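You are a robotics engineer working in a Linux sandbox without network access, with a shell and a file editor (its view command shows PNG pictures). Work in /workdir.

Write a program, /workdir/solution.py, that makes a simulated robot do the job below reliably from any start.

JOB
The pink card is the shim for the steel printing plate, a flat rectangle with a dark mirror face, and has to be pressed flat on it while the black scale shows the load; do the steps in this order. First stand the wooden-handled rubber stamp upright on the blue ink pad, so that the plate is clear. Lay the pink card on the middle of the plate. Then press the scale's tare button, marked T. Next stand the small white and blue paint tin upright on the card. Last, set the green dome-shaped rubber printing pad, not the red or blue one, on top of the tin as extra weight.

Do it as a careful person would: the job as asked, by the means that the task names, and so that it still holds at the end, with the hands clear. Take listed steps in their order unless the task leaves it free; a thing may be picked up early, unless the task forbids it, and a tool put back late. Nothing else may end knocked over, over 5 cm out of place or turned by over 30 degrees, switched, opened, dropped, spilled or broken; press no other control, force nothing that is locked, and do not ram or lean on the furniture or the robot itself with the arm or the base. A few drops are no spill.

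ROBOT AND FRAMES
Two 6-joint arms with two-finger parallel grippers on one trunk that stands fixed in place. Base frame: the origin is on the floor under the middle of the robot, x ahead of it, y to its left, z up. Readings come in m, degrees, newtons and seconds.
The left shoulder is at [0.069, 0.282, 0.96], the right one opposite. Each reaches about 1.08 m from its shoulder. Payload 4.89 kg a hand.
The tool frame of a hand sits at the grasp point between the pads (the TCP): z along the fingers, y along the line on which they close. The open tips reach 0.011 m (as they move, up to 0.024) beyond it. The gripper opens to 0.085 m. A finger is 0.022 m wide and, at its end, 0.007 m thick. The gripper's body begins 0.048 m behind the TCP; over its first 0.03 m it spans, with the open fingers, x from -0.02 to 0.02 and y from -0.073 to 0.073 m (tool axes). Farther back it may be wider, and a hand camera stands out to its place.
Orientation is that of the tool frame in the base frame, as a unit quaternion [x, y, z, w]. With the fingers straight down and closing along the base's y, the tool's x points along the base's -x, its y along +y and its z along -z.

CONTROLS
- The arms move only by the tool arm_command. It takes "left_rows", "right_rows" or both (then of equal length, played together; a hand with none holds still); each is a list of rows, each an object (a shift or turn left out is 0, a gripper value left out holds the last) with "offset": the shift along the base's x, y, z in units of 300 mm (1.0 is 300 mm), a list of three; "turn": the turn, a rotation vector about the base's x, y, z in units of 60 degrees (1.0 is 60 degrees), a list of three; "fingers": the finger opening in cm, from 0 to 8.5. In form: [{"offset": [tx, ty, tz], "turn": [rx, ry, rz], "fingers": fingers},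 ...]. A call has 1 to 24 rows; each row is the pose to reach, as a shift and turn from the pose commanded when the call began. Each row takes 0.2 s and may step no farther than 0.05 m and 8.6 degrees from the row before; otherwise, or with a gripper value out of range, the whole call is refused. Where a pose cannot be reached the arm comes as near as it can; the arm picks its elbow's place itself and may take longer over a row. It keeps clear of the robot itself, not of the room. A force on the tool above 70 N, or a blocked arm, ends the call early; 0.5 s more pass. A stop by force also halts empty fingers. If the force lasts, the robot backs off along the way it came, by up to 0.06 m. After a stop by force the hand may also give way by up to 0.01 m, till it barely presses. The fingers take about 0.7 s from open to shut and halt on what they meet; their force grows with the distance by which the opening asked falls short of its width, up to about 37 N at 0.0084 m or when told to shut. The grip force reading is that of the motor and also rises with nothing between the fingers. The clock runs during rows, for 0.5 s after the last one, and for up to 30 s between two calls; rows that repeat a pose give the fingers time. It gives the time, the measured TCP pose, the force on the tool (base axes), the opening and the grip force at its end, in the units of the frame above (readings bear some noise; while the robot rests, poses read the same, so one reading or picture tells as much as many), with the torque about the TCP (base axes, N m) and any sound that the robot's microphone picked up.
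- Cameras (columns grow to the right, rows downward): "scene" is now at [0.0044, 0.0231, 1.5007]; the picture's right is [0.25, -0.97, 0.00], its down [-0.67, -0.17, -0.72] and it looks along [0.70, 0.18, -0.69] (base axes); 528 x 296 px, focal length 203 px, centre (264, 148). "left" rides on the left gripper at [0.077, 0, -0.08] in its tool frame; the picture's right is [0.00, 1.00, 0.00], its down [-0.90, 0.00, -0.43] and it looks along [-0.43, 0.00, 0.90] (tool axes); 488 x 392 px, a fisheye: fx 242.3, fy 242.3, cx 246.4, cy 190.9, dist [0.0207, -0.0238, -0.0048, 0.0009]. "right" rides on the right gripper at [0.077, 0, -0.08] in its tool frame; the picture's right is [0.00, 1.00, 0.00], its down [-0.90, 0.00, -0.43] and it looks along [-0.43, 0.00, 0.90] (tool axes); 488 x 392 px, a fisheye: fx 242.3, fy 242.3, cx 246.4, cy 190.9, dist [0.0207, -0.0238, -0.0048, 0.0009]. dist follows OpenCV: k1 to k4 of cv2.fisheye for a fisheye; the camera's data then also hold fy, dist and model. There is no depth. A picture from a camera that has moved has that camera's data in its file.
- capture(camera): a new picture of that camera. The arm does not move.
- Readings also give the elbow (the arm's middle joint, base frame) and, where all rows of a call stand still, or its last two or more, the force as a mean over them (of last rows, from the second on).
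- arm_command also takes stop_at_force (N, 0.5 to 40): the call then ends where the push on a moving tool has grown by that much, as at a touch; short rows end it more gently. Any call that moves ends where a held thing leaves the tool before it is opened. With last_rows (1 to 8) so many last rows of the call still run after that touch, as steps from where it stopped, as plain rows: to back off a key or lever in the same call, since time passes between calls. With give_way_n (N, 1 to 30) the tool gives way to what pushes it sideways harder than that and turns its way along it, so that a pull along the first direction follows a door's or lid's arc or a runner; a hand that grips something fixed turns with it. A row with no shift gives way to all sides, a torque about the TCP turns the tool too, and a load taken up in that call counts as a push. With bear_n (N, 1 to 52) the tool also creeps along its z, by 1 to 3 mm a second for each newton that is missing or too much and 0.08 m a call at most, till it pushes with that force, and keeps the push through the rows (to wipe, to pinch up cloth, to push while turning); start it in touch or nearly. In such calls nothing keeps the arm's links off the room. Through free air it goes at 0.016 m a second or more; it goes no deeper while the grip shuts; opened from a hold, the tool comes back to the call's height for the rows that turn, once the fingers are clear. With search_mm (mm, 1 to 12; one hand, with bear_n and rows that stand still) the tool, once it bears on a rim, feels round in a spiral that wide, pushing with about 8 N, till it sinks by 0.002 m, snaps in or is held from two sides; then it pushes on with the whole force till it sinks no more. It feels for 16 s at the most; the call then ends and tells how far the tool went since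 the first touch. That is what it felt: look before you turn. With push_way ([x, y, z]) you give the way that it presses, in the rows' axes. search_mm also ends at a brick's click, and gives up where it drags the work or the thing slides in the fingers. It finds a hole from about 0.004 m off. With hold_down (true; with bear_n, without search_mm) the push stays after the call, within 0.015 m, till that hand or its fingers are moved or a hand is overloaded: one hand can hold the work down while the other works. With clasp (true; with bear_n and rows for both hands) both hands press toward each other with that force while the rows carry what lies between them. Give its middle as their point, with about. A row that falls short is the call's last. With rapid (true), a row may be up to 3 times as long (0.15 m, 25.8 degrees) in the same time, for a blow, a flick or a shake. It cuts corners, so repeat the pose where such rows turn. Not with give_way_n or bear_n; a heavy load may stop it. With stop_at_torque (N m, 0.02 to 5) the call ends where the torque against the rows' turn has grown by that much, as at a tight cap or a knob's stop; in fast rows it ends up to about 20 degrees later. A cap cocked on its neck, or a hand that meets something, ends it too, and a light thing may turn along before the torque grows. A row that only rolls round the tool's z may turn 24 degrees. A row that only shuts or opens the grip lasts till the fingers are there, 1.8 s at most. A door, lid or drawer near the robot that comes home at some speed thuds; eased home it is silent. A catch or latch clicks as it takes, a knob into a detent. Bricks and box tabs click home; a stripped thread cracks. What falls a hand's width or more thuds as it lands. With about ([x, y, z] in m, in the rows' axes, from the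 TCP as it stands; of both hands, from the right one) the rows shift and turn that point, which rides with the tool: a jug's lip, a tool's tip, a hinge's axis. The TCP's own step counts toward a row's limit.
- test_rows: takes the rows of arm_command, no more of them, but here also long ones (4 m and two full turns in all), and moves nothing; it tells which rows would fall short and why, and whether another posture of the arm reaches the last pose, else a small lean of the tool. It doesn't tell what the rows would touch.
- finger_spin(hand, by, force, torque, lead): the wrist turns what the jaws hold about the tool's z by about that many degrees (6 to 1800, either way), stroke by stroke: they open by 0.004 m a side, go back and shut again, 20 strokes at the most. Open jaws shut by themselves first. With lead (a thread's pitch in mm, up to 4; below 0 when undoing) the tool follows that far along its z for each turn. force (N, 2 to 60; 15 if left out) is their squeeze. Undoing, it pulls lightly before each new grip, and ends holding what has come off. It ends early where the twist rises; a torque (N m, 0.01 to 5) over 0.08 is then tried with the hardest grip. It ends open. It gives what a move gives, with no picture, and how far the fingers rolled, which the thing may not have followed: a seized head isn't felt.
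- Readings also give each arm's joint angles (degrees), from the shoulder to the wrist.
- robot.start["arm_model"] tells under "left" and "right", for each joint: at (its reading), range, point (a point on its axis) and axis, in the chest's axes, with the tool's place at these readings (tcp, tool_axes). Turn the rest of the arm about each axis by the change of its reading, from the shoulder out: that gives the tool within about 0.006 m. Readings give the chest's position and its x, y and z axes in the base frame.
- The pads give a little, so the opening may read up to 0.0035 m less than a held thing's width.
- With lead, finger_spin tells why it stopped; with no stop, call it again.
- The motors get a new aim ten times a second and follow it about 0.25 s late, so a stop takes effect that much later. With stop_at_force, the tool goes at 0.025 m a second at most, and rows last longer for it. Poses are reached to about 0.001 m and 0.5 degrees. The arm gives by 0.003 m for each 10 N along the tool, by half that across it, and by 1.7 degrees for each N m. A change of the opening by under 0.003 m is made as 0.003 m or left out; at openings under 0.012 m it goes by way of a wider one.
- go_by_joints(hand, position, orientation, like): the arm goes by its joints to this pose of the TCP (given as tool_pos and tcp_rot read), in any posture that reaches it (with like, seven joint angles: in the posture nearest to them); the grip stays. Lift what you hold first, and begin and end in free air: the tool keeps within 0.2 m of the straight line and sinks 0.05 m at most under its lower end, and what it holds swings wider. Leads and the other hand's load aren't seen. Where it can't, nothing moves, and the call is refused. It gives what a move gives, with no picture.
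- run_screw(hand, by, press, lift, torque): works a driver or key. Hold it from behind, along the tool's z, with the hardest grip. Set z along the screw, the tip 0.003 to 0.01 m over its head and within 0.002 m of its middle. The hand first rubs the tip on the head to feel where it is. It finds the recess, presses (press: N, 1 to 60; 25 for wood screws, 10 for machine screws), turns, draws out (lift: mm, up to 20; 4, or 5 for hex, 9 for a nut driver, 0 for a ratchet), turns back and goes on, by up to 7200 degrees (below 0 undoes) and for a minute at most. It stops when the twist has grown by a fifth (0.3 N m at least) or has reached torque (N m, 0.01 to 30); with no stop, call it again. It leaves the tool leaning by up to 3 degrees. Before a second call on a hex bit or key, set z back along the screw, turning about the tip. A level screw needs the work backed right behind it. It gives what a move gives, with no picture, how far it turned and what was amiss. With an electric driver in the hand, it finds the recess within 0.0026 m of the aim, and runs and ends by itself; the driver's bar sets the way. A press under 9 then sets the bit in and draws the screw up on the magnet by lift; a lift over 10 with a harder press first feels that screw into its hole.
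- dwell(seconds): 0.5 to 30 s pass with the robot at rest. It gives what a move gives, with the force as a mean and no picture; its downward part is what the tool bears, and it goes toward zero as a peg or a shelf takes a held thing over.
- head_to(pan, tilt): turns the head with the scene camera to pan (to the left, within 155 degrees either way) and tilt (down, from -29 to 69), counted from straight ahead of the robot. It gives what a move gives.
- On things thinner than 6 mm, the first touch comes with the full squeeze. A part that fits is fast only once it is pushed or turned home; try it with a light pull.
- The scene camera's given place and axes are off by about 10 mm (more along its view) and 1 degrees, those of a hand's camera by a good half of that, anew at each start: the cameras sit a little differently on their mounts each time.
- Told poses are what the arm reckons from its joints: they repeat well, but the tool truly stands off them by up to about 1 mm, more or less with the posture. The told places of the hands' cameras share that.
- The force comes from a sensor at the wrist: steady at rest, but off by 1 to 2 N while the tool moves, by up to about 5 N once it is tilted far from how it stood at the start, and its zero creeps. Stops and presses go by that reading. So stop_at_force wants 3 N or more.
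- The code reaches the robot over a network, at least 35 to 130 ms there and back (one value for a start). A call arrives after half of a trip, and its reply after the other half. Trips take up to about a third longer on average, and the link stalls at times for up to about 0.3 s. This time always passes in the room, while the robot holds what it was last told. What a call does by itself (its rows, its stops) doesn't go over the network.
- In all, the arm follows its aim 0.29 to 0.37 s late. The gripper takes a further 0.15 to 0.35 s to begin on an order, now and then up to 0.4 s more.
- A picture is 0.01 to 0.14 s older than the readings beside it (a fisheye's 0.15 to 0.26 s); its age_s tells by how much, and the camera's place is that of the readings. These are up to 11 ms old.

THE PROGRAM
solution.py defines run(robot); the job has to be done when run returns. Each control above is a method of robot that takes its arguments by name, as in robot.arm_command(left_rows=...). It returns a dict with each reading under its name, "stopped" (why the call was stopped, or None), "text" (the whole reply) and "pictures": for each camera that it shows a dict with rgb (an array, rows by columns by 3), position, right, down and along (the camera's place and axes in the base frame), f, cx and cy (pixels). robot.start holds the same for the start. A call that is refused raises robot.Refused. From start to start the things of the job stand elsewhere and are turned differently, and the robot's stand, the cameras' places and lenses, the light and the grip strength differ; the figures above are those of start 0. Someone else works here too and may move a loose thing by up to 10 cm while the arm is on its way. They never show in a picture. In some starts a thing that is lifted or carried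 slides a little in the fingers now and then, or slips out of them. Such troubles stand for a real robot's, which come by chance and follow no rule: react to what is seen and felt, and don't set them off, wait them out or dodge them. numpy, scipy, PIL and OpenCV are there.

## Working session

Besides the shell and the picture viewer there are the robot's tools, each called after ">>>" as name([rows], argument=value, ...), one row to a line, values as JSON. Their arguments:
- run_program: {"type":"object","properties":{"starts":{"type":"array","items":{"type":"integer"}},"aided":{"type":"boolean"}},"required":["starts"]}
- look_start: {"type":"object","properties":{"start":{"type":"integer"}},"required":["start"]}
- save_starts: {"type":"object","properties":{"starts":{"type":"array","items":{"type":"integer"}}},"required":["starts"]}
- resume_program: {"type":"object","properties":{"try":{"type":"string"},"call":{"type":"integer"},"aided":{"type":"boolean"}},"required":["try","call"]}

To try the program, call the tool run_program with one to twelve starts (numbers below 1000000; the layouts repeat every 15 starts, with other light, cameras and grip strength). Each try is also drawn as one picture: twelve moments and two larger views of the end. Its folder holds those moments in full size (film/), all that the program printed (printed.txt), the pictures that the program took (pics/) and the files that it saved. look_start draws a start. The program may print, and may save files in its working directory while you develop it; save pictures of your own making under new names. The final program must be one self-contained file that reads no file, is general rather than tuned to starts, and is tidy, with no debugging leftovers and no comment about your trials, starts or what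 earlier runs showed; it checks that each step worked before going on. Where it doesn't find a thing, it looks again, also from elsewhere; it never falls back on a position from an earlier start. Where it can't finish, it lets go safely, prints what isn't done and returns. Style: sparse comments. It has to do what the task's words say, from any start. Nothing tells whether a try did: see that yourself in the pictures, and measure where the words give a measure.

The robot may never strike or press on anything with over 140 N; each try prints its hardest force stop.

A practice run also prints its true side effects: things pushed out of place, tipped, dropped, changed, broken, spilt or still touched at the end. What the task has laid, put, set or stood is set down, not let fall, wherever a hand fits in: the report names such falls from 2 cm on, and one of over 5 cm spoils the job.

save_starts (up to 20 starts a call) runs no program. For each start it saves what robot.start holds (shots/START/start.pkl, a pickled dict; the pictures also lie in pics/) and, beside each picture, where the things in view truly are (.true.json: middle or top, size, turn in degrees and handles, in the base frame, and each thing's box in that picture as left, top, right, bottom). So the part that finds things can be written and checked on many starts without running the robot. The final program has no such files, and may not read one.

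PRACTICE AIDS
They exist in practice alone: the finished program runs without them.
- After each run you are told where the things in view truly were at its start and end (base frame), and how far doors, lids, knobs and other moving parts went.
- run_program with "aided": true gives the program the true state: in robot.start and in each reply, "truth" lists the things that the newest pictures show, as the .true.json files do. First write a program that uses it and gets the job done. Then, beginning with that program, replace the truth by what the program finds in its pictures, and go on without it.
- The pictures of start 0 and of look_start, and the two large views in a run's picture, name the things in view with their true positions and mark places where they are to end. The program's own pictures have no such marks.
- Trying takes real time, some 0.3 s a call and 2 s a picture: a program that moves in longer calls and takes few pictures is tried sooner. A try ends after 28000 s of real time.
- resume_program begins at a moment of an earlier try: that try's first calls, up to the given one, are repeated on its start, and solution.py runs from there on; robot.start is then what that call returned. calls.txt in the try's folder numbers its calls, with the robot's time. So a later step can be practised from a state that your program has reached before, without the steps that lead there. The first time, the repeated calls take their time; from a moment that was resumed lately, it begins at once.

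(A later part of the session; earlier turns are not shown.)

>>> run_program(starts=[115,116,117,118,120,121,122,123,124,125,128,134], aided=false)

```text
start 115: the program ran to its end; ended at 306 s after 168 calls; force stops 0; side effects: none; picture: runs/021_start115/film.png
truly, at the start (base frame, m): rubber stamp middle [0.65, 0.111, 0.977], turned 90.0 degrees; stamp pad top [0.724, -0.292, 0.924], turned 1.0 degrees; delivery card middle [0.479, -0.264, 0.911], turned -9.0 degrees; steel printing plate middle [0.65, 0.111, 0.933], turned 90.0 degrees; ink scale tare button middle [0.542, 0.056, 0.929], slid to -0.0 (shut 0.0, open 0.002); small enamel tin middle [0.647, 0.391, 0.946], turned -3.0 degrees; spare printing pad middle [0.453, 0.243, 0.938], turned -2.0 degrees; printed green-grip toothbrush middle [0.578, -0.389, 0.923], turned 178.0 degrees; ink scale middle [0.628, 0.111, 0.919], turned -90.0 degrees; red ink cap middle [0.828, 0.31, 1.033], turned -82.0 degrees; blue ink cap middle [0.828, 0.42, 1.033], turned -90.0 degrees; ink pad middle [0.723, -0.256, 0.918], turned 1.0 degrees; printed pink-grip toothbrush middle [0.578, -0.429, 0.923], turned 180.0 degrees; steel curing tray middle [0.578, -0.429, 0.918], turned 90.0 degrees
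truly, at the end (base frame, m): rubber stamp middle [0.723, -0.292, 0.963], turned 4.0 degrees; stamp pad top [0.724, -0.292, 0.924], turned 1.0 degrees; delivery card middle [0.648, 0.111, 0.939], turned 0.0 degrees; steel printing plate middle [0.65, 0.111, 0.933], turned 90.0 degrees; ink scale tare button middle [0.542, 0.056, 0.929], slid to -0.0 (shut 0.0, open 0.002); small enamel tin middle [0.65, 0.111, 0.976], turned -3.0 degrees; spare printing pad middle [0.649, 0.111, 1.04], turned -2.0 degrees; printed orange-grip toothbrush middle [0.578, -0.469, 0.923], turned -178.0 degrees; printed pink-grip toothbrush middle [0.578, -0.429, 0.923], turned 180.0 degrees; steel curing tray middle [0.578, -0.429, 0.918], turned 90.0 degrees; printed green-grip toothbrush middle [0.578, -0.389, 0.923], turned 178.0 degrees; microfibre cloth middle [0.629, -0.861, 0.913], its own corners [[0.494, -0.723, 0.913], [0.49, -0.987, 0.913], [0.757, -0.994, 0.913], [0.76, -0.731, 0.914]], 100% lying open; white mixing cup middle [0.77, 0.73, 0.95], turned 90.0 degrees; solvent spray trigger middle [0.858, -0.543, 1.135], turned to -0.0 degrees (shut 0.0, open 20.0)
truly, parts that move: ink scale tare button slides from 0 (shut) to 2 (open) mm: -0 at the start, -0 to 1.5 on the way, -0 at the end; solvent spray trigger turns from 0 (shut) to 20 (open) degrees: -0 at the start, -0 to -0 on the way, -0 at the end; middle ink bench cupboard door turns from 0 (shut) to 94 (open) degrees: 0 at the start, 0 to 0 on the way, 0 at the end; top ink bench drawer slides from 0 (shut) to 475 (open) mm: 0 at the start, 0 to 0 on the way, 0 at the end; glass cleaner trigger turns from 0 (shut) to 20 (open) degrees: -0 at the start, -0 to -0 on the way, -0 at the end

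start 116: the program ran to its end; ended at 315 s after 172 calls; force stops 0; side effects: none; picture: runs/021_start116/film.png
truly, at the start (base frame, m): rubber stamp middle [0.6, 0.129, 0.977], turned 90.0 degrees; stamp pad top [0.759, -0.126, 0.924], turned 66.0 degrees; delivery card middle [0.451, -0.237, 0.911], turned 147.0 degrees; steel printing plate middle [0.6, 0.129, 0.933], turned 90.0 degrees; ink scale tare button middle [0.492, 0.074, 0.929], slid to -0.0 (shut 0.0, open 0.002); small enamel tin middle [0.444, 0.468, 0.946], turned -23.0 degrees; spare printing pad middle [0.538, 0.515, 0.938], turned -172.0 degrees; ink scale middle [0.578, 0.129, 0.919], turned -90.0 degrees; red ink cap middle [0.778, 0.36, 1.033], turned -82.0 degrees; ink pad middle [0.726, -0.111, 0.918], turned 66.0 degrees; blue ink cap middle [0.778, 0.47, 1.033], turned -90.0 degrees; thinner cap middle [0.788, 0.25, 1.033], turned -96.0 degrees; stirring stick middle [0.818, 0.13, 0.988], turned 90.0 degrees; red ink bottle middle [0.778, 0.36, 0.974], turned -82.0 degrees; stick pot middle [0.818, 0.11, 0.947], turned 90.0 degrees; blue ink bottle middle [0.778, 0.47, 0.974], turned -90.0 degrees
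truly, at the end (base frame, m): rubber stamp middle [0.757, -0.125, 0.963], turned 68.0 degrees; stamp pad top [0.759, -0.126, 0.924], turned 66.0 degrees; delivery card middle [0.597, 0.131, 0.939], turned -180.0 degrees; steel printing plate middle [0.6, 0.129, 0.933], turned 90.0 degrees; small enamel tin middle [0.601, 0.131, 0.976], turned -22.0 degrees; spare printing pad middle [0.6, 0.131, 1.04], turned -172.0 degrees; printed orange-grip toothbrush middle [0.528, -0.451, 0.923], turned -178.0 degrees; printed pink-grip toothbrush middle [0.528, -0.411, 0.923], turned 180.0 degrees; steel curing tray middle [0.528, -0.411, 0.918], turned 90.0 degrees; microfibre cloth middle [0.579, -0.811, 0.913], its own corners [[0.444, -0.673, 0.913], [0.44, -0.937, 0.913], [0.707, -0.944, 0.913], [0.71, -0.681, 0.914]], 100% lying open; printed green-grip toothbrush middle [0.528, -0.371, 0.923], turned 178.0 degrees; white mixing cup middle [0.72, 0.78, 0.95], turned 90.0 degrees; solvent spray trigger middle [0.808, -0.493, 1.135], turned to -0.0 degrees (shut 0.0, open 20.0); blue ink cap middle [0.778, 0.47, 1.033], turned -90.0 degrees; glass cleaner trigger middle [0.828, -0.643, 1.135], turned to -0.0 degrees (shut 0.0, open 20.0); solvent spray middle [0.808, -0.53, 1.045], turned -90.0 degrees
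truly, parts that move: ink scale tare button slides from 0 (shut) to 2 (open) mm: -0 at the start, -0 to 1.5 on the way, -0 at the end; solvent spray trigger turns from 0 (shut) to 20 (open) degrees: -0 at the start, -0 to -0 on the way, -0 at the end; glass cleaner trigger turns from 0 (shut) to 20 (open) degrees: -0 at the start, -0 to -0 on the way, -0 at the end; top ink bench drawer slides from 0 (shut) to 475 (open) mm: 0 at the start, 0 to 0 on the way, 0 at the end; second ink bench drawer slides from 0 (shut) to 475 (open) mm: 0 at the start, 0 to 0 on the way, 0 at the end
the tin has moved

start 117: the program ran to its end; ended at 321 s after 180 calls; force stops 0; side effects: none; picture: runs/021_start117/film.png
truly, at the start (base frame, m): rubber stamp middle [0.55, -0.019, 0.977], turned 90.0 degrees; stamp pad top [0.5, -0.245, 0.924], turned -41.0 degrees; delivery card middle [0.359, -0.316, 0.911], turned -75.0 degrees; steel printing plate middle [0.55, -0.019, 0.933], turned 90.0 degrees; ink scale tare button middle [0.442, -0.074, 0.929], slid to -0.0 (shut 0.0, open 0.002); small enamel tin middle [0.57, 0.234, 0.946], turned -148.0 degrees; spare printing pad middle [0.334, 0.009, 0.938], turned 83.0 degrees; thinner cap middle [0.738, 0.25, 1.033], turned -96.0 degrees; red ink cap middle [0.728, 0.36, 1.033], turned -82.0 degrees; thinner bottle middle [0.738, 0.25, 0.974], turned -96.0 degrees; red ink bottle middle [0.728, 0.36, 0.974], turned -82.0 degrees; blue ink cap middle [0.728, 0.47, 1.033], turned -90.0 degrees; stirring stick middle [0.768, 0.13, 0.988], turned 90.0 degrees; blue ink bottle middle [0.728, 0.47, 0.974], turned -90.0 degrees; ink pad middle [0.524, -0.218, 0.918], turned -41.0 degrees; stick pot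 middle [0.768, 0.11, 0.947], turned 90.0 degrees
truly, at the end (base frame, m): rubber stamp middle [0.5, -0.246, 0.963], turned 136.0 degrees; stamp pad top [0.5, -0.245, 0.924], turned -41.0 degrees; delivery card middle [0.549, -0.019, 0.939], turned 0.0 degrees; steel printing plate middle [0.55, -0.019, 0.933], turned 90.0 degrees; ink scale tare button middle [0.442, -0.074, 0.929], slid to -0.0 (shut 0.0, open 0.002); small enamel tin middle [0.549, -0.02, 0.976], turned -148.0 degrees; spare printing pad middle [0.549, -0.02, 1.04], turned 83.0 degrees; printed orange-grip toothbrush middle [0.478, -0.599, 0.923], turned -178.0 degrees; printed pink-grip toothbrush middle [0.478, -0.559, 0.923], turned -180.0 degrees; steel curing tray middle [0.478, -0.559, 0.918], turned 90.0 degrees; printed green-grip toothbrush middle [0.478, -0.519, 0.923], turned 178.0 degrees; microfibre cloth middle [0.53, -0.811, 0.913], its own corners [[0.394, -0.673, 0.913], [0.39, -0.937, 0.913], [0.657, -0.944, 0.913], [0.661, -0.68, 0.914]], 100% lying open; glass cleaner trigger middle [0.778, -0.643, 1.135], turned to -0.0 degrees (shut 0.0, open 20.0); solvent spray trigger middle [0.758, -0.493, 1.135], turned to -0.0 degrees (shut 0.0, open 20.0); blue ink cap middle [0.728, 0.47, 1.033], turned -90.0 degrees; white mixing cup middle [0.67, 0.78, 0.95], turned 90.0 degrees
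truly, parts that move: ink scale tare button slides from 0 (shut) to 2 (open) mm: -0 at the start, -0 to 1.5 on the way, -0 at the end; glass cleaner trigger turns from 0 (shut) to 20 (open) degrees: -0 at the start, -0 to -0 on the way, -0 at the end; solvent spray trigger turns from 0 (shut) to 20 (open) degrees: -0 at the start, -0 to -0 on the way, -0 at the end; top ink bench drawer slides from 0 (shut) to 475 (open) mm: 0 at the start, 0 to 0 on the way, 0 at the end

start 118: the program ran to its end; ended at 297 s after 166 calls; force stops 0; side effects: none; picture: runs/021_start118/film.png
truly, at the start (base frame, m): rubber stamp middle [0.65, 0.138, 0.977], turned 90.0 degrees; stamp pad top [0.636, -0.104, 0.924], turned -137.0 degrees; delivery card middle [0.482, -0.059, 0.911], turned -19.0 degrees; steel printing plate middle [0.65, 0.138, 0.933], turned 90.0 degrees; ink scale tare button middle [0.542, 0.083, 0.929], slid to -0.0 (shut 0.0, open 0.002); small enamel tin middle [0.543, 0.523, 0.946], turned 114.0 degrees; spare printing pad middle [0.585, 0.343, 0.938], turned -86.0 degrees; ink scale middle [0.628, 0.138, 0.919], turned -90.0 degrees; ink pad middle [0.661, -0.131, 0.918], turned -137.0 degrees
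truly, at the end (base frame, m): rubber stamp middle [0.636, -0.105, 0.963], turned 45.0 degrees; stamp pad top [0.636, -0.104, 0.924], turned -137.0 degrees; delivery card middle [0.651, 0.137, 0.939], turned 0.0 degrees; steel printing plate middle [0.65, 0.138, 0.933], turned 90.0 degrees; ink scale tare button middle [0.542, 0.083, 0.929], slid to -0.0 (shut 0.0, open 0.002); small enamel tin middle [0.653, 0.137, 0.976], turned 114.0 degrees; spare printing pad middle [0.653, 0.137, 1.04], turned -86.0 degrees; printed orange-grip toothbrush middle [0.578, -0.442, 0.923], turned -178.0 degrees; printed pink-grip toothbrush middle [0.578, -0.402, 0.923], turned 180.0 degrees; steel curing tray middle [0.578, -0.402, 0.918], turned 90.0 degrees; microfibre cloth middle [0.629, -0.811, 0.913], its own corners [[0.494, -0.673, 0.913], [0.49, -0.937, 0.913], [0.757, -0.944, 0.913], [0.76, -0.681, 0.914]], 100% lying open; printed green-grip toothbrush middle [0.578, -0.362, 0.923], turned 178.0 degrees; white mixing cup middle [0.77, 0.78, 0.95], turned 90.0 degrees
truly, parts that move: ink scale tare button slides from 0 (shut) to 2 (open) mm: -0 at the start, -0 to 1.4 on the way, -0 at the end; solvent spray trigger turns from 0 (shut) to 20 (open) degrees: -0 at the start, -0 to -0 on the way, -0 at the end; left ink bench cupboard door turns from 0 (shut) to 94 (open) degrees: 0 at the start, 0 to 0 on the way, 0 at the end; top ink bench drawer slides from 0 (shut) to 475 (open) mm: 0 at the start, 0 to 0 on the way, 0 at the end; second ink bench drawer slides from 0 (shut) to 475 (open) mm: 0 at the start, 0 to 0 on the way, 0 at the end

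start 120: the program ran to its end; ended at 326 s after 184 calls; force stops 0; side effects: none; picture: runs/021_start120/film.png
truly, at the start (base frame, m): rubber stamp middle [0.65, 0.133, 0.977], turned 90.0 degrees; stamp pad top [0.908, -0.267, 0.924], turned 42.0 degrees; delivery card middle [0.683, -0.071, 0.911], turned 162.0 degrees; steel printing plate middle [0.65, 0.133, 0.933], turned 90.0 degrees; ink scale tare button middle [0.542, 0.078, 0.929], slid to -0.0 (shut 0.0, open 0.002); small enamel tin middle [0.55, 0.39, 0.946], turned 72.0 degrees; spare printing pad middle [0.47, 0.274, 0.938], turned -123.0 degrees; red ink cap middle [0.828, 0.36, 1.033], turned -82.0 degrees; blue ink cap middle [0.828, 0.47, 1.033], turned -90.0 degrees; thinner cap middle [0.838, 0.25, 1.033], turned -96.0 degrees; red ink bottle middle [0.828, 0.36, 0.974], turned -82.0 degrees; ink scale middle [0.628, 0.133, 0.919], turned -90.0 degrees; blue ink bottle middle [0.828, 0.47, 0.974], turned -90.0 degrees; thinner bottle middle [0.838, 0.25, 0.974], turned -96.0 degrees; stirring stick middle [0.868, 0.13, 0.988], turned 90.0 degrees; stick pot middle [0.868, 0.11, 0.947], turned 90.0 degrees
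truly, at the end (base frame, m): rubber stamp middle [0.906, -0.267, 0.963], turned 47.0 degrees; stamp pad top [0.908, -0.266, 0.924], turned 42.0 degrees; delivery card middle [0.65, 0.133, 0.939], turned -180.0 degrees; steel printing plate middle [0.65, 0.133, 0.933], turned 90.0 degrees; ink scale tare button middle [0.542, 0.078, 0.929], slid to -0.0 (shut 0.0, open 0.002); small enamel tin middle [0.652, 0.133, 0.976], turned 72.0 degrees; spare printing pad middle [0.651, 0.133, 1.04], turned -123.0 degrees; printed orange-grip toothbrush middle [0.578, -0.447, 0.923], turned -178.0 degrees; printed pink-grip toothbrush middle [0.578, -0.407, 0.923], turned 180.0 degrees; steel curing tray middle [0.578, -0.407, 0.918], turned 90.0 degrees; microfibre cloth middle [0.629, -0.811, 0.913], its own corners [[0.494, -0.673, 0.913], [0.49, -0.937, 0.913], [0.757, -0.944, 0.913], [0.76, -0.681, 0.914]], 100% lying open; printed green-grip toothbrush middle [0.578, -0.367, 0.923], turned 178.0 degrees; white mixing cup middle [0.77, 0.78, 0.95], turned 90.0 degrees
truly, parts that move: ink scale tare button slides from 0 (shut) to 2 (open) mm: -0 at the start, -0 to 1.4 on the way, -0 at the end; solvent spray trigger turns from 0 (shut) to 20 (open) degrees: -0 at the start, -0 to -0 on the way, -0 at the end; glass cleaner trigger turns from 0 (shut) to 20 (open) degrees: -0 at the start, -0 to -0 on the way, -0 at the end; left ink bench cupboard door turns from 0 (shut) to 94 (open) degrees: 0 at the start, 0 to 0 on the way, 0 at the end; top ink bench drawer slides from 0 (shut) to 475 (open) mm: 0 at the start, 0 to 0 on the way, 0 at the end

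start 121: the program ran to its end; ended at 336 s after 188 calls; force stops 0; side effects: none; picture: runs/021_start121/film.png
truly, at the start (base frame, m): rubber stamp middle [0.6, 0.072, 0.977], turned 90.0 degrees; stamp pad top [0.835, -0.334, 0.924], turned 68.0 degrees; delivery card middle [0.463, -0.266, 0.911], turned 150.0 degrees; steel printing plate middle [0.6, 0.072, 0.933], turned 90.0 degrees; ink scale tare button middle [0.492, 0.017, 0.929], slid to -0.0 (shut 0.0, open 0.002); small enamel tin middle [0.658, 0.233, 0.946], turned -14.0 degrees; spare printing pad middle [0.495, 0.351, 0.938], turned -155.0 degrees; printed green-grip toothbrush middle [0.528, -0.427, 0.923], turned 178.0 degrees; thinner cap middle [0.788, 0.25, 1.033], turned -96.0 degrees; ink scale middle [0.578, 0.072, 0.919], turned -90.0 degrees; red ink cap middle [0.778, 0.36, 1.033], turned -82.0 degrees; printed pink-grip toothbrush middle [0.528, -0.467, 0.923], turned 180.0 degrees; steel curing tray middle [0.528, -0.467, 0.918], turned 90.0 degrees; thinner bottle middle [0.788, 0.25, 0.974], turned -96.0 degrees; stirring stick middle [0.818, 0.13, 0.988], turned 90.0 degrees; red ink bottle middle [0.778, 0.36, 0.974], turned -82.0 degrees
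truly, at the end (base frame, m): rubber stamp middle [0.833, -0.333, 0.963], turned 70.0 degrees; stamp pad top [0.835, -0.333, 0.924], turned 68.0 degrees; delivery card middle [0.602, 0.071, 0.939], turned 180.0 degrees; steel printing plate middle [0.6, 0.072, 0.933], turned 90.0 degrees; ink scale tare button middle [0.492, 0.017, 0.929], slid to -0.0 (shut 0.0, open 0.002); small enamel tin middle [0.603, 0.072, 0.976], turned -12.0 degrees; spare printing pad middle [0.602, 0.072, 1.04], turned -155.0 degrees; printed orange-grip toothbrush middle [0.528, -0.507, 0.923], turned -178.0 degrees; printed pink-grip toothbrush middle [0.528, -0.467, 0.923], turned 180.0 degrees; steel curing tray middle [0.528, -0.467, 0.918], turned 90.0 degrees; printed green-grip toothbrush middle [0.528, -0.427, 0.923], turned 178.0 degrees; microfibre cloth middle [0.579, -0.811, 0.913], its own corners [[0.444, -0.673, 0.913], [0.44, -0.937, 0.913], [0.707, -0.944, 0.913], [0.71, -0.681, 0.914]], 100% lying open; white mixing cup middle [0.72, 0.78, 0.95], turned 90.0 degrees; solvent spray trigger middle [0.808, -0.493, 1.135], turned to -0.0 degrees (shut 0.0, open 20.0); blue ink cap middle [0.778, 0.47, 1.033], turned -90.0 degrees; solvent spray middle [0.808, -0.53, 1.045], turned -90.0 degrees
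truly, parts that move: ink scale tare button slides from 0 (shut) to 2 (open) mm: -0 at the start, -0 to 1.5 on the way, -0 at the end; solvent spray trigger turns from 0 (shut) to 20 (open) degrees: -0 at the start, -0 to -0 on the way, -0 at the end; glass cleaner trigger turns from 0 (shut) to 20 (open) degrees: -0 at the start, -0 to -0 on the way, -0 at the end; top ink bench drawer slides from 0 (shut) to 475 (open) mm: 0 at the start, 0 to 0 on the way, 0 at the end
the tin has moved

start 122: the program ran to its end; ended at 447 s after 251 calls; force stops 0; side effects: none; picture: runs/021_start122/film.png
truly, at the start (base frame, m): rubber stamp middle [0.6, 0.231, 0.977], turned 90.0 degrees; stamp pad top [0.588, 0.047, 0.924], turned 98.0 degrees; delivery card middle [0.458, -0.116, 0.911], turned -102.0 degrees; steel printing plate middle [0.6, 0.231, 0.933], turned 90.0 degrees; ink scale tare button middle [0.492, 0.176, 0.929], slid to -0.0 (shut 0.0, open 0.002); small enamel tin middle [0.5, 0.492, 0.946], turned -39.0 degrees; spare printing pad middle [0.613, 0.638, 0.938], turned -144.0 degrees; ink pad middle [0.552, 0.042, 0.918], turned 98.0 degrees; ink scale middle [0.578, 0.231, 0.919], turned -90.0 degrees; blue ink cap middle [0.778, 0.52, 1.033], turned -90.0 degrees; red ink cap middle [0.778, 0.41, 1.033], turned -82.0 degrees; blue ink bottle middle [0.778, 0.52, 0.974], turned -90.0 degrees; red ink bottle middle [0.778, 0.41, 0.974], turned -82.0 degrees; stirring stick middle [0.818, 0.18, 0.988], turned 90.0 degrees; printed green-grip toothbrush middle [0.528, -0.269, 0.923], turned 178.0 degrees; white mixing cup middle [0.72, 0.83, 0.95], turned 90.0 degrees
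truly, at the end (base frame, m): rubber stamp middle [0.587, 0.046, 0.963], turned 97.0 degrees; stamp pad top [0.588, 0.047, 0.924], turned 98.0 degrees; delivery card middle [0.599, 0.228, 0.939], turned 0.0 degrees; steel printing plate middle [0.6, 0.231, 0.933], turned 90.0 degrees; ink scale tare button middle [0.492, 0.176, 0.929], slid to -0.0 (shut 0.0, open 0.002); small enamel tin middle [0.601, 0.229, 0.976], turned -32.0 degrees; spare printing pad middle [0.6, 0.229, 1.04], turned -144.0 degrees; microfibre cloth middle [0.579, -0.761, 0.913], its own corners [[0.444, -0.623, 0.913], [0.44, -0.887, 0.913], [0.707, -0.894, 0.913], [0.71, -0.631, 0.914]], 100% lying open; printed orange-grip toothbrush middle [0.528, -0.349, 0.923], turned -178.0 degrees; blue ink cap middle [0.778, 0.52, 1.033], turned -90.0 degrees; printed pink-grip toothbrush middle [0.528, -0.309, 0.923], turned 180.0 degrees; steel curing tray middle [0.528, -0.309, 0.918], turned 90.0 degrees; blue ink bottle middle [0.778, 0.52, 0.974], turned -90.0 degrees; solvent spray trigger middle [0.808, -0.443, 1.135], turned to -0.0 degrees (shut 0.0, open 20.0); white mixing cup middle [0.72, 0.83, 0.95], turned 90.0 degrees; red ink cap middle [0.778, 0.41, 1.033], turned -82.0 degrees
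truly, parts that move: ink scale tare button slides from 0 (shut) to 2 (open) mm: -0 at the start, -0 to 1.4 on the way, -0 at the end; glass cleaner trigger turns from 0 (shut) to 20 (open) degrees: -0 at the start, -0 to -0 on the way, -0 at the end; solvent spray trigger turns from 0 (shut) to 20 (open) degrees: -0 at the start, -0 to -0 on the way, -0 at the end; top ink bench drawer slides from 0 (shut) to 475 (open) mm: 0 at the start, 0 to 0 on the way, 0 at the end; second ink bench drawer slides from 0 (shut) to 475 (open) mm: 0 at the start, 0 to 0 on the way, 0 at the end
the tin slipped out
the tin slipped out

start 123: the program ran to its end; ended at 322 s after 177 calls; force stops 0; side effects: none; picture: runs/021_start123/film.png
truly, at the start (base frame, m): rubber stamp middle [0.6, 0.164, 0.977], turned 90.0 degrees; stamp pad top [0.792, -0.276, 0.924], turned 61.0 degrees; delivery card middle [0.407, -0.041, 0.911], turned 100.0 degrees; steel printing plate middle [0.6, 0.164, 0.933], turned 90.0 degrees; ink scale tare button middle [0.492, 0.109, 0.929], slid to -0.0 (shut 0.0, open 0.002); small enamel tin middle [0.678, 0.408, 0.946], turned -126.0 degrees; spare printing pad middle [0.385, 0.397, 0.938], turned 7.0 degrees; ink scale middle [0.578, 0.164, 0.919], turned -90.0 degrees; red ink cap middle [0.778, 0.36, 1.033], turned -82.0 degrees; thinner cap middle [0.788, 0.25, 1.033], turned -96.0 degrees; blue ink cap middle [0.778, 0.47, 1.033], turned -90.0 degrees; red ink bottle middle [0.778, 0.36, 0.974], turned -82.0 degrees; thinner bottle middle [0.788, 0.25, 0.974], turned -96.0 degrees; blue ink bottle middle [0.778, 0.47, 0.974], turned -90.0 degrees; stirring stick middle [0.818, 0.13, 0.988], turned 90.0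 degrees
truly, at the end (base frame, m): rubber stamp middle [0.791, -0.274, 0.963], turned 63.0 degrees; stamp pad top [0.792, -0.276, 0.924], turned 61.0 degrees; delivery card middle [0.599, 0.165, 0.939], turned 180.0 degrees; steel printing plate middle [0.6, 0.164, 0.933], turned 90.0 degrees; small enamel tin middle [0.6, 0.166, 0.976], turned -126.0 degrees; spare printing pad middle [0.6, 0.166, 1.04], turned 7.0 degrees; printed orange-grip toothbrush middle [0.528, -0.416, 0.923], turned -178.0 degrees; microfibre cloth middle [0.579, -0.811, 0.913], its own corners [[0.444, -0.673, 0.913], [0.44, -0.937, 0.913], [0.707, -0.944, 0.913], [0.71, -0.681, 0.914]], 100% lying open; printed pink-grip toothbrush middle [0.528, -0.376, 0.923], turned 180.0 degrees; steel curing tray middle [0.528, -0.376, 0.918], turned 90.0 degrees; printed green-grip toothbrush middle [0.528, -0.336, 0.923], turned 178.0 degrees; white mixing cup middle [0.72, 0.78, 0.95], turned 90.0 degrees; solvent spray trigger middle [0.808, -0.493, 1.135], turned to -0.0 degrees (shut 0.0, open 20.0); glass cleaner trigger middle [0.828, -0.643, 1.135], turned to -0.0 degrees (shut 0.0, open 20.0); blue ink cap middle [0.778, 0.47, 1.033], turned -90.0 degrees; solvent spray middle [0.808, -0.53, 1.045], turned -90.0 degrees
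truly, parts that move: ink scale tare button slides from 0 (shut) to 2 (open) mm: -0 at the start, -0 to 1.4 on the way, -0 at the end; solvent spray trigger turns from 0 (shut) to 20 (open) degrees: -0 at the start, -0 to -0 on the way, -0 at the end; glass cleaner trigger turns from 0 (shut) to 20 (open) degrees: -0 at the start, -0 to -0 on the way, -0 at the end; top ink bench drawer slides from 0 (shut) to 475 (open) mm: 0 at the start, 0 to 0 on the way, 0 at the end
the card has moved

start 124: the program ran to its end; ended at 308 s after 169 calls; force stops 0; side effects: none; picture: runs/021_start124/film.png
truly, at the start (base frame, m): rubber stamp middle [0.65, 0.127, 0.977], turned 90.0 degrees; stamp pad top [0.873, -0.187, 0.924], turned -162.0 degrees; delivery card middle [0.542, -0.056, 0.911], turned -58.0 degrees; steel printing plate middle [0.65, 0.127, 0.933], turned 90.0 degrees; ink scale tare button middle [0.542, 0.072, 0.929], slid to -0.0 (shut 0.0, open 0.002); small enamel tin middle [0.459, 0.448, 0.946], turned 2.0 degrees; spare printing pad middle [0.583, 0.525, 0.938], turned -37.0 degrees; ink scale middle [0.628, 0.127, 0.919], turned -90.0 degrees; red ink cap middle [0.828, 0.31, 1.033], turned -82.0 degrees; blue ink cap middle [0.828, 0.42, 1.033], turned -90.0 degrees
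truly, at the end (base frame, m): rubber stamp middle [0.87, -0.187, 0.963], turned 23.0 degrees; stamp pad top [0.873, -0.187, 0.924], turned -162.0 degrees; delivery card middle [0.647, 0.126, 0.939], turned 0.0 degrees; steel printing plate middle [0.65, 0.127, 0.933], turned 90.0 degrees; small enamel tin middle [0.649, 0.126, 0.976], turned 2.0 degrees; spare printing pad middle [0.648, 0.127, 1.04], turned -37.0 degrees; printed orange-grip toothbrush middle [0.578, -0.453, 0.923], turned -178.0 degrees; printed pink-grip toothbrush middle [0.578, -0.413, 0.923], turned -180.0 degrees; steel curing tray middle [0.578, -0.413, 0.918], turned 90.0 degrees; printed green-grip toothbrush middle [0.578, -0.373, 0.923], turned 178.0 degrees; microfibre cloth middle [0.63, -0.861, 0.913], its own corners [[0.494, -0.723, 0.913], [0.491, -0.987, 0.913], [0.757, -0.994, 0.913], [0.761, -0.73, 0.914]], 100% lying open; white mixing cup middle [0.77, 0.73, 0.95], turned 90.0 degrees; solvent spray trigger middle [0.858, -0.543, 1.135], turned to -0.0 degrees (shut 0.0, open 20.0)
truly, parts that move: ink scale tare button slides from 0 (shut) to 2 (open) mm: -0 at the start, -0 to 1.5 on the way, -0 at the end; solvent spray trigger turns from 0 (shut) to 20 (open) degrees: -0 at the start, -0 to -0 on the way, -0 at the end; left ink bench cupboard door turns from 0 (shut) to 94 (open) degrees: 0 at the start, 0 to 0 on the way, 0 at the end; top ink bench drawer slides from 0 (shut) to 475 (open) mm: 0 at the start, 0 to 0 on the way, 0 at the end; second ink bench drawer slides from 0 (shut) to 475 (open) mm: 0 at the start, 0 to 0 on the way, 0 at the end

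start 125: the program ran to its end; ended at 326 s after 174 calls; force stops 0; side effects: none; picture: runs/021_start125/film.png
truly, at the start (base frame, m): rubber stamp middle [0.6, 0.104, 0.977], turned 90.0 degrees; stamp pad top [0.874, -0.074, 0.924], turned -151.0 degrees; delivery card middle [0.467, -0.105, 0.911], turned 129.0 degrees; steel printing plate middle [0.6, 0.104, 0.933], turned 90.0 degrees; ink scale tare button middle [0.492, 0.049, 0.929], slid to -0.0 (shut 0.0, open 0.002); small enamel tin middle [0.642, 0.465, 0.946], turned -128.0 degrees; spare printing pad middle [0.52, 0.512, 0.938], turned -47.0 degrees; blue ink cap middle [0.778, 0.42, 1.033], turned -90.0 degrees; red ink cap middle [0.778, 0.31, 1.033], turned -82.0 degrees; blue ink bottle middle [0.778, 0.42, 0.974], turned -90.0 degrees; red ink bottle middle [0.778, 0.31, 0.974], turned -82.0 degrees; ink scale middle [0.578, 0.104, 0.919], turned -90.0 degrees; thinner cap middle [0.788, 0.2, 1.033], turned -96.0 degrees; white mixing cup middle [0.72, 0.73, 0.95], turned 90.0 degrees; spent sponge middle [0.828, 0.58, 0.926]; top ink bench drawer middle [0.605, 0.571, 0.778], slid to 0.0 (shut 0.0, open 0.475)
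truly, at the end (base frame, m): rubber stamp middle [0.872, -0.074, 0.963], turned 33.0 degrees; stamp pad top [0.874, -0.074, 0.924], turned -151.0 degrees; delivery card middle [0.602, 0.104, 0.939], turned 180.0 degrees; steel printing plate middle [0.6, 0.104, 0.933], turned 90.0 degrees; small enamel tin middle [0.603, 0.104, 0.976], turned -124.0 degrees; spare printing pad middle [0.602, 0.105, 1.04], turned -48.0 degrees; printed orange-grip toothbrush middle [0.528, -0.476, 0.923], turned -178.0 degrees; printed pink-grip toothbrush middle [0.528, -0.436, 0.923], turned 180.0 degrees; steel curing tray middle [0.528, -0.436, 0.918], turned 90.0 degrees; printed green-grip toothbrush middle [0.528, -0.396, 0.923], turned 178.0 degrees; microfibre cloth middle [0.579, -0.861, 0.913], its own corners [[0.444, -0.723, 0.913], [0.44, -0.987, 0.913], [0.707, -0.994, 0.913], [0.71, -0.731, 0.914]], 100% lying open; white mixing cup middle [0.72, 0.73, 0.95], turned 90.0 degrees; solvent spray trigger middle [0.808, -0.543, 1.135], turned to -0.0 degrees (shut 0.0, open 20.0); solvent spray middle [0.808, -0.58, 1.045], turned -90.0 degrees; blue ink cap middle [0.778, 0.42, 1.033], turned -90.0 degrees; top ink bench drawer middle [0.605, 0.571, 0.778], slid to 0.0 (shut 0.0, open 0.475)
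truly, parts that move: ink scale tare button slides from 0 (shut) to 2 (open) mm: -0 at the start, -0 to 1.5 on the way, -0 at the end; top ink bench drawer slides from 0 (shut) to 475 (open) mm: 0 at the start, 0 to 0 on the way, 0 at the end; glass cleaner trigger turns from 0 (shut) to 20 (open) degrees: -0 at the start, -0 to -0 on the way, -0 at the end; left ink bench cupboard door turns from 0 (shut) to 94 (open) degrees: 0 at the start, 0 to 0 on the way, 0 at the end; solvent spray trigger turns from 0 (shut) to 20 (open) degrees: -0 at the start, -0 to -0 on the way, -0 at the end; second ink bench drawer slides from 0 (shut) to 475 (open) mm: 0 at the start, 0 to 0 on the way, 0 at the end

start 128: the program ran to its end; ended at 341 s after 184 calls; force stops 0; side effects: none; picture: runs/021_start128/film.png
truly, at the start (base frame, m): rubber stamp middle [0.623, 0.03, 0.977], turned 90.0 degrees; stamp pad top [0.799, -0.409, 0.924], turned 17.0 degrees; delivery card middle [0.538, -0.185, 0.911], turned 98.0 degrees; steel printing plate middle [0.623, 0.03, 0.933], turned 90.0 degrees; ink scale tare button middle [0.515, -0.025, 0.929], slid to -0.0 (shut 0.0, open 0.002); small enamel tin middle [0.825, 0.398, 0.946], turned 99.0 degrees; spare printing pad middle [0.546, 0.399, 0.938], turned -25.0 degrees; ink scale middle [0.601, 0.03, 0.919], turned -90.0 degrees; red ink cap middle [0.728, 0.36, 1.033], turned -82.0 degrees; thinner cap middle [0.738, 0.25, 1.033], turned -96.0 degrees; blue ink cap middle [0.728, 0.47, 1.033], turned -90.0 degrees; red ink bottle middle [0.728, 0.36, 0.974], turned -82.0 degrees; printed green-grip toothbrush middle [0.551, -0.47, 0.923], turned 178.0 degrees; thinner bottle middle [0.738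, 0.25, 0.974], turned -96.0 degrees; solvent spray trigger middle [0.758, -0.493, 1.135], turned to -0.0 degrees (shut 0.0, open 20.0); blue ink bottle middle [0.728, 0.47, 0.974], turned -90.0 degrees
truly, at the end (base frame, m): rubber stamp middle [0.797, -0.409, 0.963], turned 12.0 degrees; stamp pad top [0.799, -0.409, 0.924], turned 17.0 degrees; delivery card middle [0.623, 0.03, 0.939], turned -180.0 degrees; steel printing plate middle [0.623, 0.03, 0.933], turned 90.0 degrees; ink scale tare button middle [0.515, -0.025, 0.929], slid to -0.0 (shut 0.0, open 0.002); small enamel tin middle [0.623, 0.032, 0.976], turned 99.0 degrees; spare printing pad middle [0.623, 0.031, 1.04], turned -29.0 degrees; printed orange-grip toothbrush middle [0.551, -0.55, 0.923], turned -178.0 degrees; printed pink-grip toothbrush middle [0.551, -0.51, 0.923], turned 180.0 degrees; steel curing tray middle [0.551, -0.51, 0.918], turned 90.0 degrees; printed green-grip toothbrush middle [0.551, -0.47, 0.923], turned 178.0 degrees; microfibre cloth middle [0.529, -0.811, 0.913], its own corners [[0.394, -0.673, 0.913], [0.39, -0.937, 0.913], [0.657, -0.944, 0.913], [0.66, -0.681, 0.914]], 100% lying open; glass cleaner trigger middle [0.778, -0.643, 1.135], turned to -0.0 degrees (shut 0.0, open 20.0); solvent spray trigger middle [0.758, -0.493, 1.135], turned to -0.0 degrees (shut 0.0, open 20.0); blue ink cap middle [0.728, 0.47, 1.033], turned -90.0 degrees; white mixing cup middle [0.67, 0.78, 0.95], turned 90.0 degrees
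truly, parts that move: ink scale tare button slides from 0 (shut) to 2 (open) mm: -0 at the start, -0 to 1.5 on the way, -0 at the end; solvent spray trigger turns from 0 (shut) to 20 (open) degrees: -0 at the start, -0 to -0 on the way, -0 at the end; glass cleaner trigger turns from 0 (shut) to 20 (open) degrees: -0 at the start, -0 to -0 on the way, -0 at the end; top ink bench drawer slides from 0 (shut) to 475 (open) mm: 0 at the start, 0 to 0 on the way, 0 at the end

start 134: the program ran to its end; ended at 336 s after 191 calls; force stops 0; side effects: none; picture: runs/021_start134/film.png
truly, at the start (base frame, m): rubber stamp middle [0.6, 0.09, 0.977], turned 90.0 degrees; stamp pad top [0.714, -0.278, 0.924], turned -100.0 degrees; delivery card middle [0.549, -0.265, 0.911], turned 179.0 degrees; steel printing plate middle [0.6, 0.09, 0.933], turned 90.0 degrees; ink scale tare button middle [0.492, 0.035, 0.929], slid to -0.0 (shut 0.0, open 0.002); small enamel tin middle [0.672, 0.413, 0.946], turned 99.0 degrees; spare printing pad middle [0.405, 0.088, 0.938], turned 119.0 degrees; ink pad middle [0.75, -0.284, 0.918], turned -100.0 degrees; printed green-grip toothbrush middle [0.528, -0.41, 0.923], turned 178.0 degrees; ink scale middle [0.578, 0.09, 0.919], turned -90.0 degrees; printed pink-grip toothbrush middle [0.528, -0.45, 0.923], turned 180.0 degrees; steel curing tray middle [0.528, -0.45, 0.918], turned 90.0 degrees; red ink cap middle [0.778, 0.36, 1.033], turned -82.0 degrees; printed orange-grip toothbrush middle [0.528, -0.49, 0.923], turned -178.0 degrees; thinner cap middle [0.788, 0.25, 1.033], turned -96.0 degrees; blue ink cap middle [0.778, 0.47, 1.033], turned -90.0 degrees
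truly, at the end (base frame, m): rubber stamp middle [0.714, -0.277, 0.963], turned 83.0 degrees; stamp pad top [0.714, -0.278, 0.924], turned -100.0 degrees; delivery card middle [0.6, 0.09, 0.939], turned -180.0 degrees; steel printing plate middle [0.6, 0.09, 0.933], turned 90.0 degrees; ink scale tare button middle [0.492, 0.035, 0.929], slid to -0.0 (shut 0.0, open 0.002); small enamel tin middle [0.601, 0.091, 0.976], turned 99.0 degrees; spare printing pad middle [0.601, 0.091, 1.04], turned 119.0 degrees; printed orange-grip toothbrush middle [0.528, -0.49, 0.923], turned -178.0 degrees; printed pink-grip toothbrush middle [0.528, -0.45, 0.923], turned 180.0 degrees; steel curing tray middle [0.528, -0.45, 0.918], turned 90.0 degrees; printed green-grip toothbrush middle [0.528, -0.41, 0.923], turned 178.0 degrees; microfibre cloth middle [0.579, -0.811, 0.913], its own corners [[0.444, -0.673, 0.913], [0.44, -0.937, 0.913], [0.707, -0.944, 0.913], [0.71, -0.681, 0.914]], 100% lying open; white mixing cup middle [0.72, 0.78, 0.95], turned 90.0 degrees; solvent spray trigger middle [0.808, -0.493, 1.135], turned to -0.0 degrees (shut 0.0, open 20.0); blue ink cap middle [0.778, 0.47, 1.033], turned -90.0 degrees; glass cleaner trigger middle [0.828, -0.643, 1.135], turned to -0.0 degrees (shut 0.0, open 20.0)
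truly, parts that move: ink scale tare button slides from 0 (shut) to 2 (open) mm: -0 at the start, -0 to 1.5 on the way, -0 at the end; solvent spray trigger turns from 0 (shut) to 20 (open) degrees: -0 at the start, -0 to -0 on the way, -0 at the end; glass cleaner trigger turns from 0 (shut) to 20 (open) degrees: -0 at the start, -0 to -0 on the way, -0 at the end; top ink bench drawer slides from 0 (shut) to 475 (open) mm: 0 at the start, 0 to 0 on the way, 0 at the end
the card is not where it was
stopped in row 4 (right hand): the held thing left the tool; the commanded pose is now the measured one
```

```bash
cd /workdir && cp solution.py final_v2.py; ls runs/021_start134/film; grep -v "dwell" runs/021_start134/calls.txt | sed -n 44,92p | tr '\n' ';'; echo; ls runs/021_start134/pics/*.png | sed -n 18,34p | xargs -n1 basename | tr '\n' ' '
```

```text
00_0s.png
01_17s.png
02_42s.png
03_80s.png
04_104s.png
05_126s.png
06_150s.png
07_178s.png
08_215s.png
09_253s.png
10_297s.png
11_336s.png
62 107.5 s arm_command;63 109.6 s arm_command;64 111.3 s arm_command;65 112.9 s arm_command;67 114.0 s capture;68 116.9 s arm_command;69 120.7 s arm_command;71 121.8 s capture;72 125.7 s arm_command;74 126.8 s capture;75 129.1 s arm_command;77 130.2 s capture;78 133.5 s arm_command;79 134.6 s arm_command;81 135.7 s capture;82 139.5 s arm_command;84 140.7 s capture;85 142.0 s arm_command;86 144.0 s arm_command;87 149.6 s arm_command;88 150.9 s arm_command;89 152.6 s arm_command;91 153.8 s capture;92 155.8 s arm_command;93 156.7 s arm_command;95 157.8 s capture;96 161.7 s arm_command;98 162.8 s capture;99 164.0 s arm_command;100 165.9 s arm_command;101 168.4 s arm_command;102 170.3 s arm_command;104 171.4 s capture;105 177.2 s arm_command;106 178.1 s arm_command;107 180.0 s arm_command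;108 185.6 s arm_command;109 189.3 s arm_command;110 190.2 s arm_command;112 191.3 s capture;113 193.4 s arm_command;114 196.1 s arm_command;115 197.8 s arm_command;116 200.5 s arm_command;117 202.2 s arm_command;118 203.9 s arm_command;119 208.4 s arm_command;120 209.9 s arm_command;122 211.0 s capture;
057_right.png 062_right.png 067_right.png 073_right.png 080_right.png 085_right.png 089_right.png 092_right.png 097_right.png 101_right.png 109_right.png 114_right.png 117_right.png 124_right.png 134_left.png 145_left.png 155_left.png 
```

View /workdir/runs/021_start134/film.png

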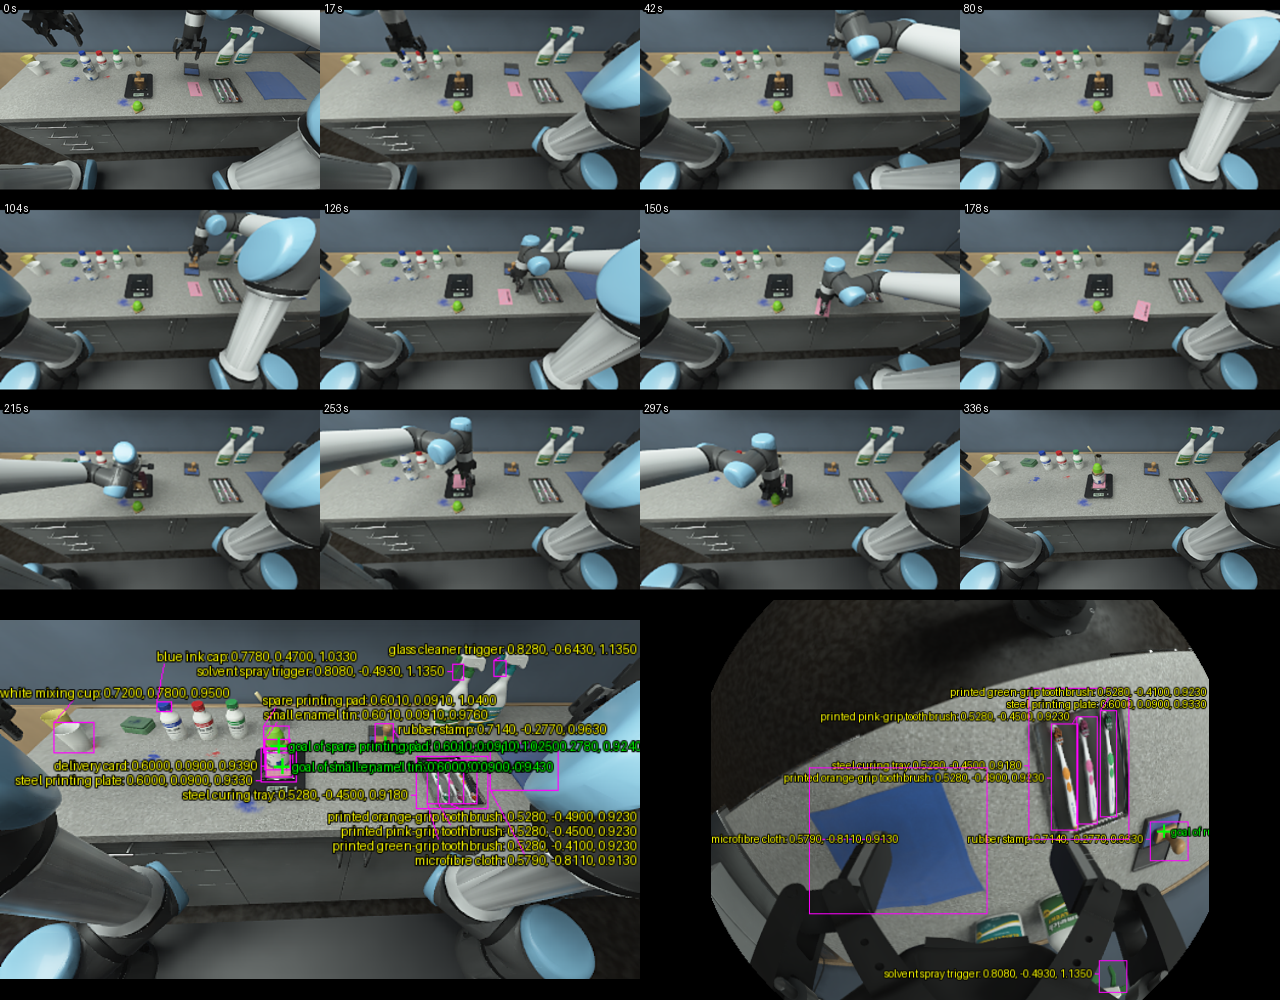

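```bash
cd /workdir && python3 - <<'E'
import cv2,glob,numpy as np
ims=[]
for d in sorted(glob.glob('runs/021_start*')):
    im=cv2.imread(sorted(glob.glob(d+'/film/11_*'))[0]); h,w=im.shape[:2]
    c=cv2.resize(im[int(.1*h):int(.68*h),int(.2*w):int(.85*w)],(420,212),interpolation=cv2.INTER_CUBIC)
    cv2.putText(c,d[-3:],(3,16),0,0.55,(0,255,255),2); ims.append(c)
cv2.imwrite('v/a.png',np.vstack([np.hstack(ims[i:i+3]) for i in range(0,12,3)]))
E
```

```text
(no output)
```

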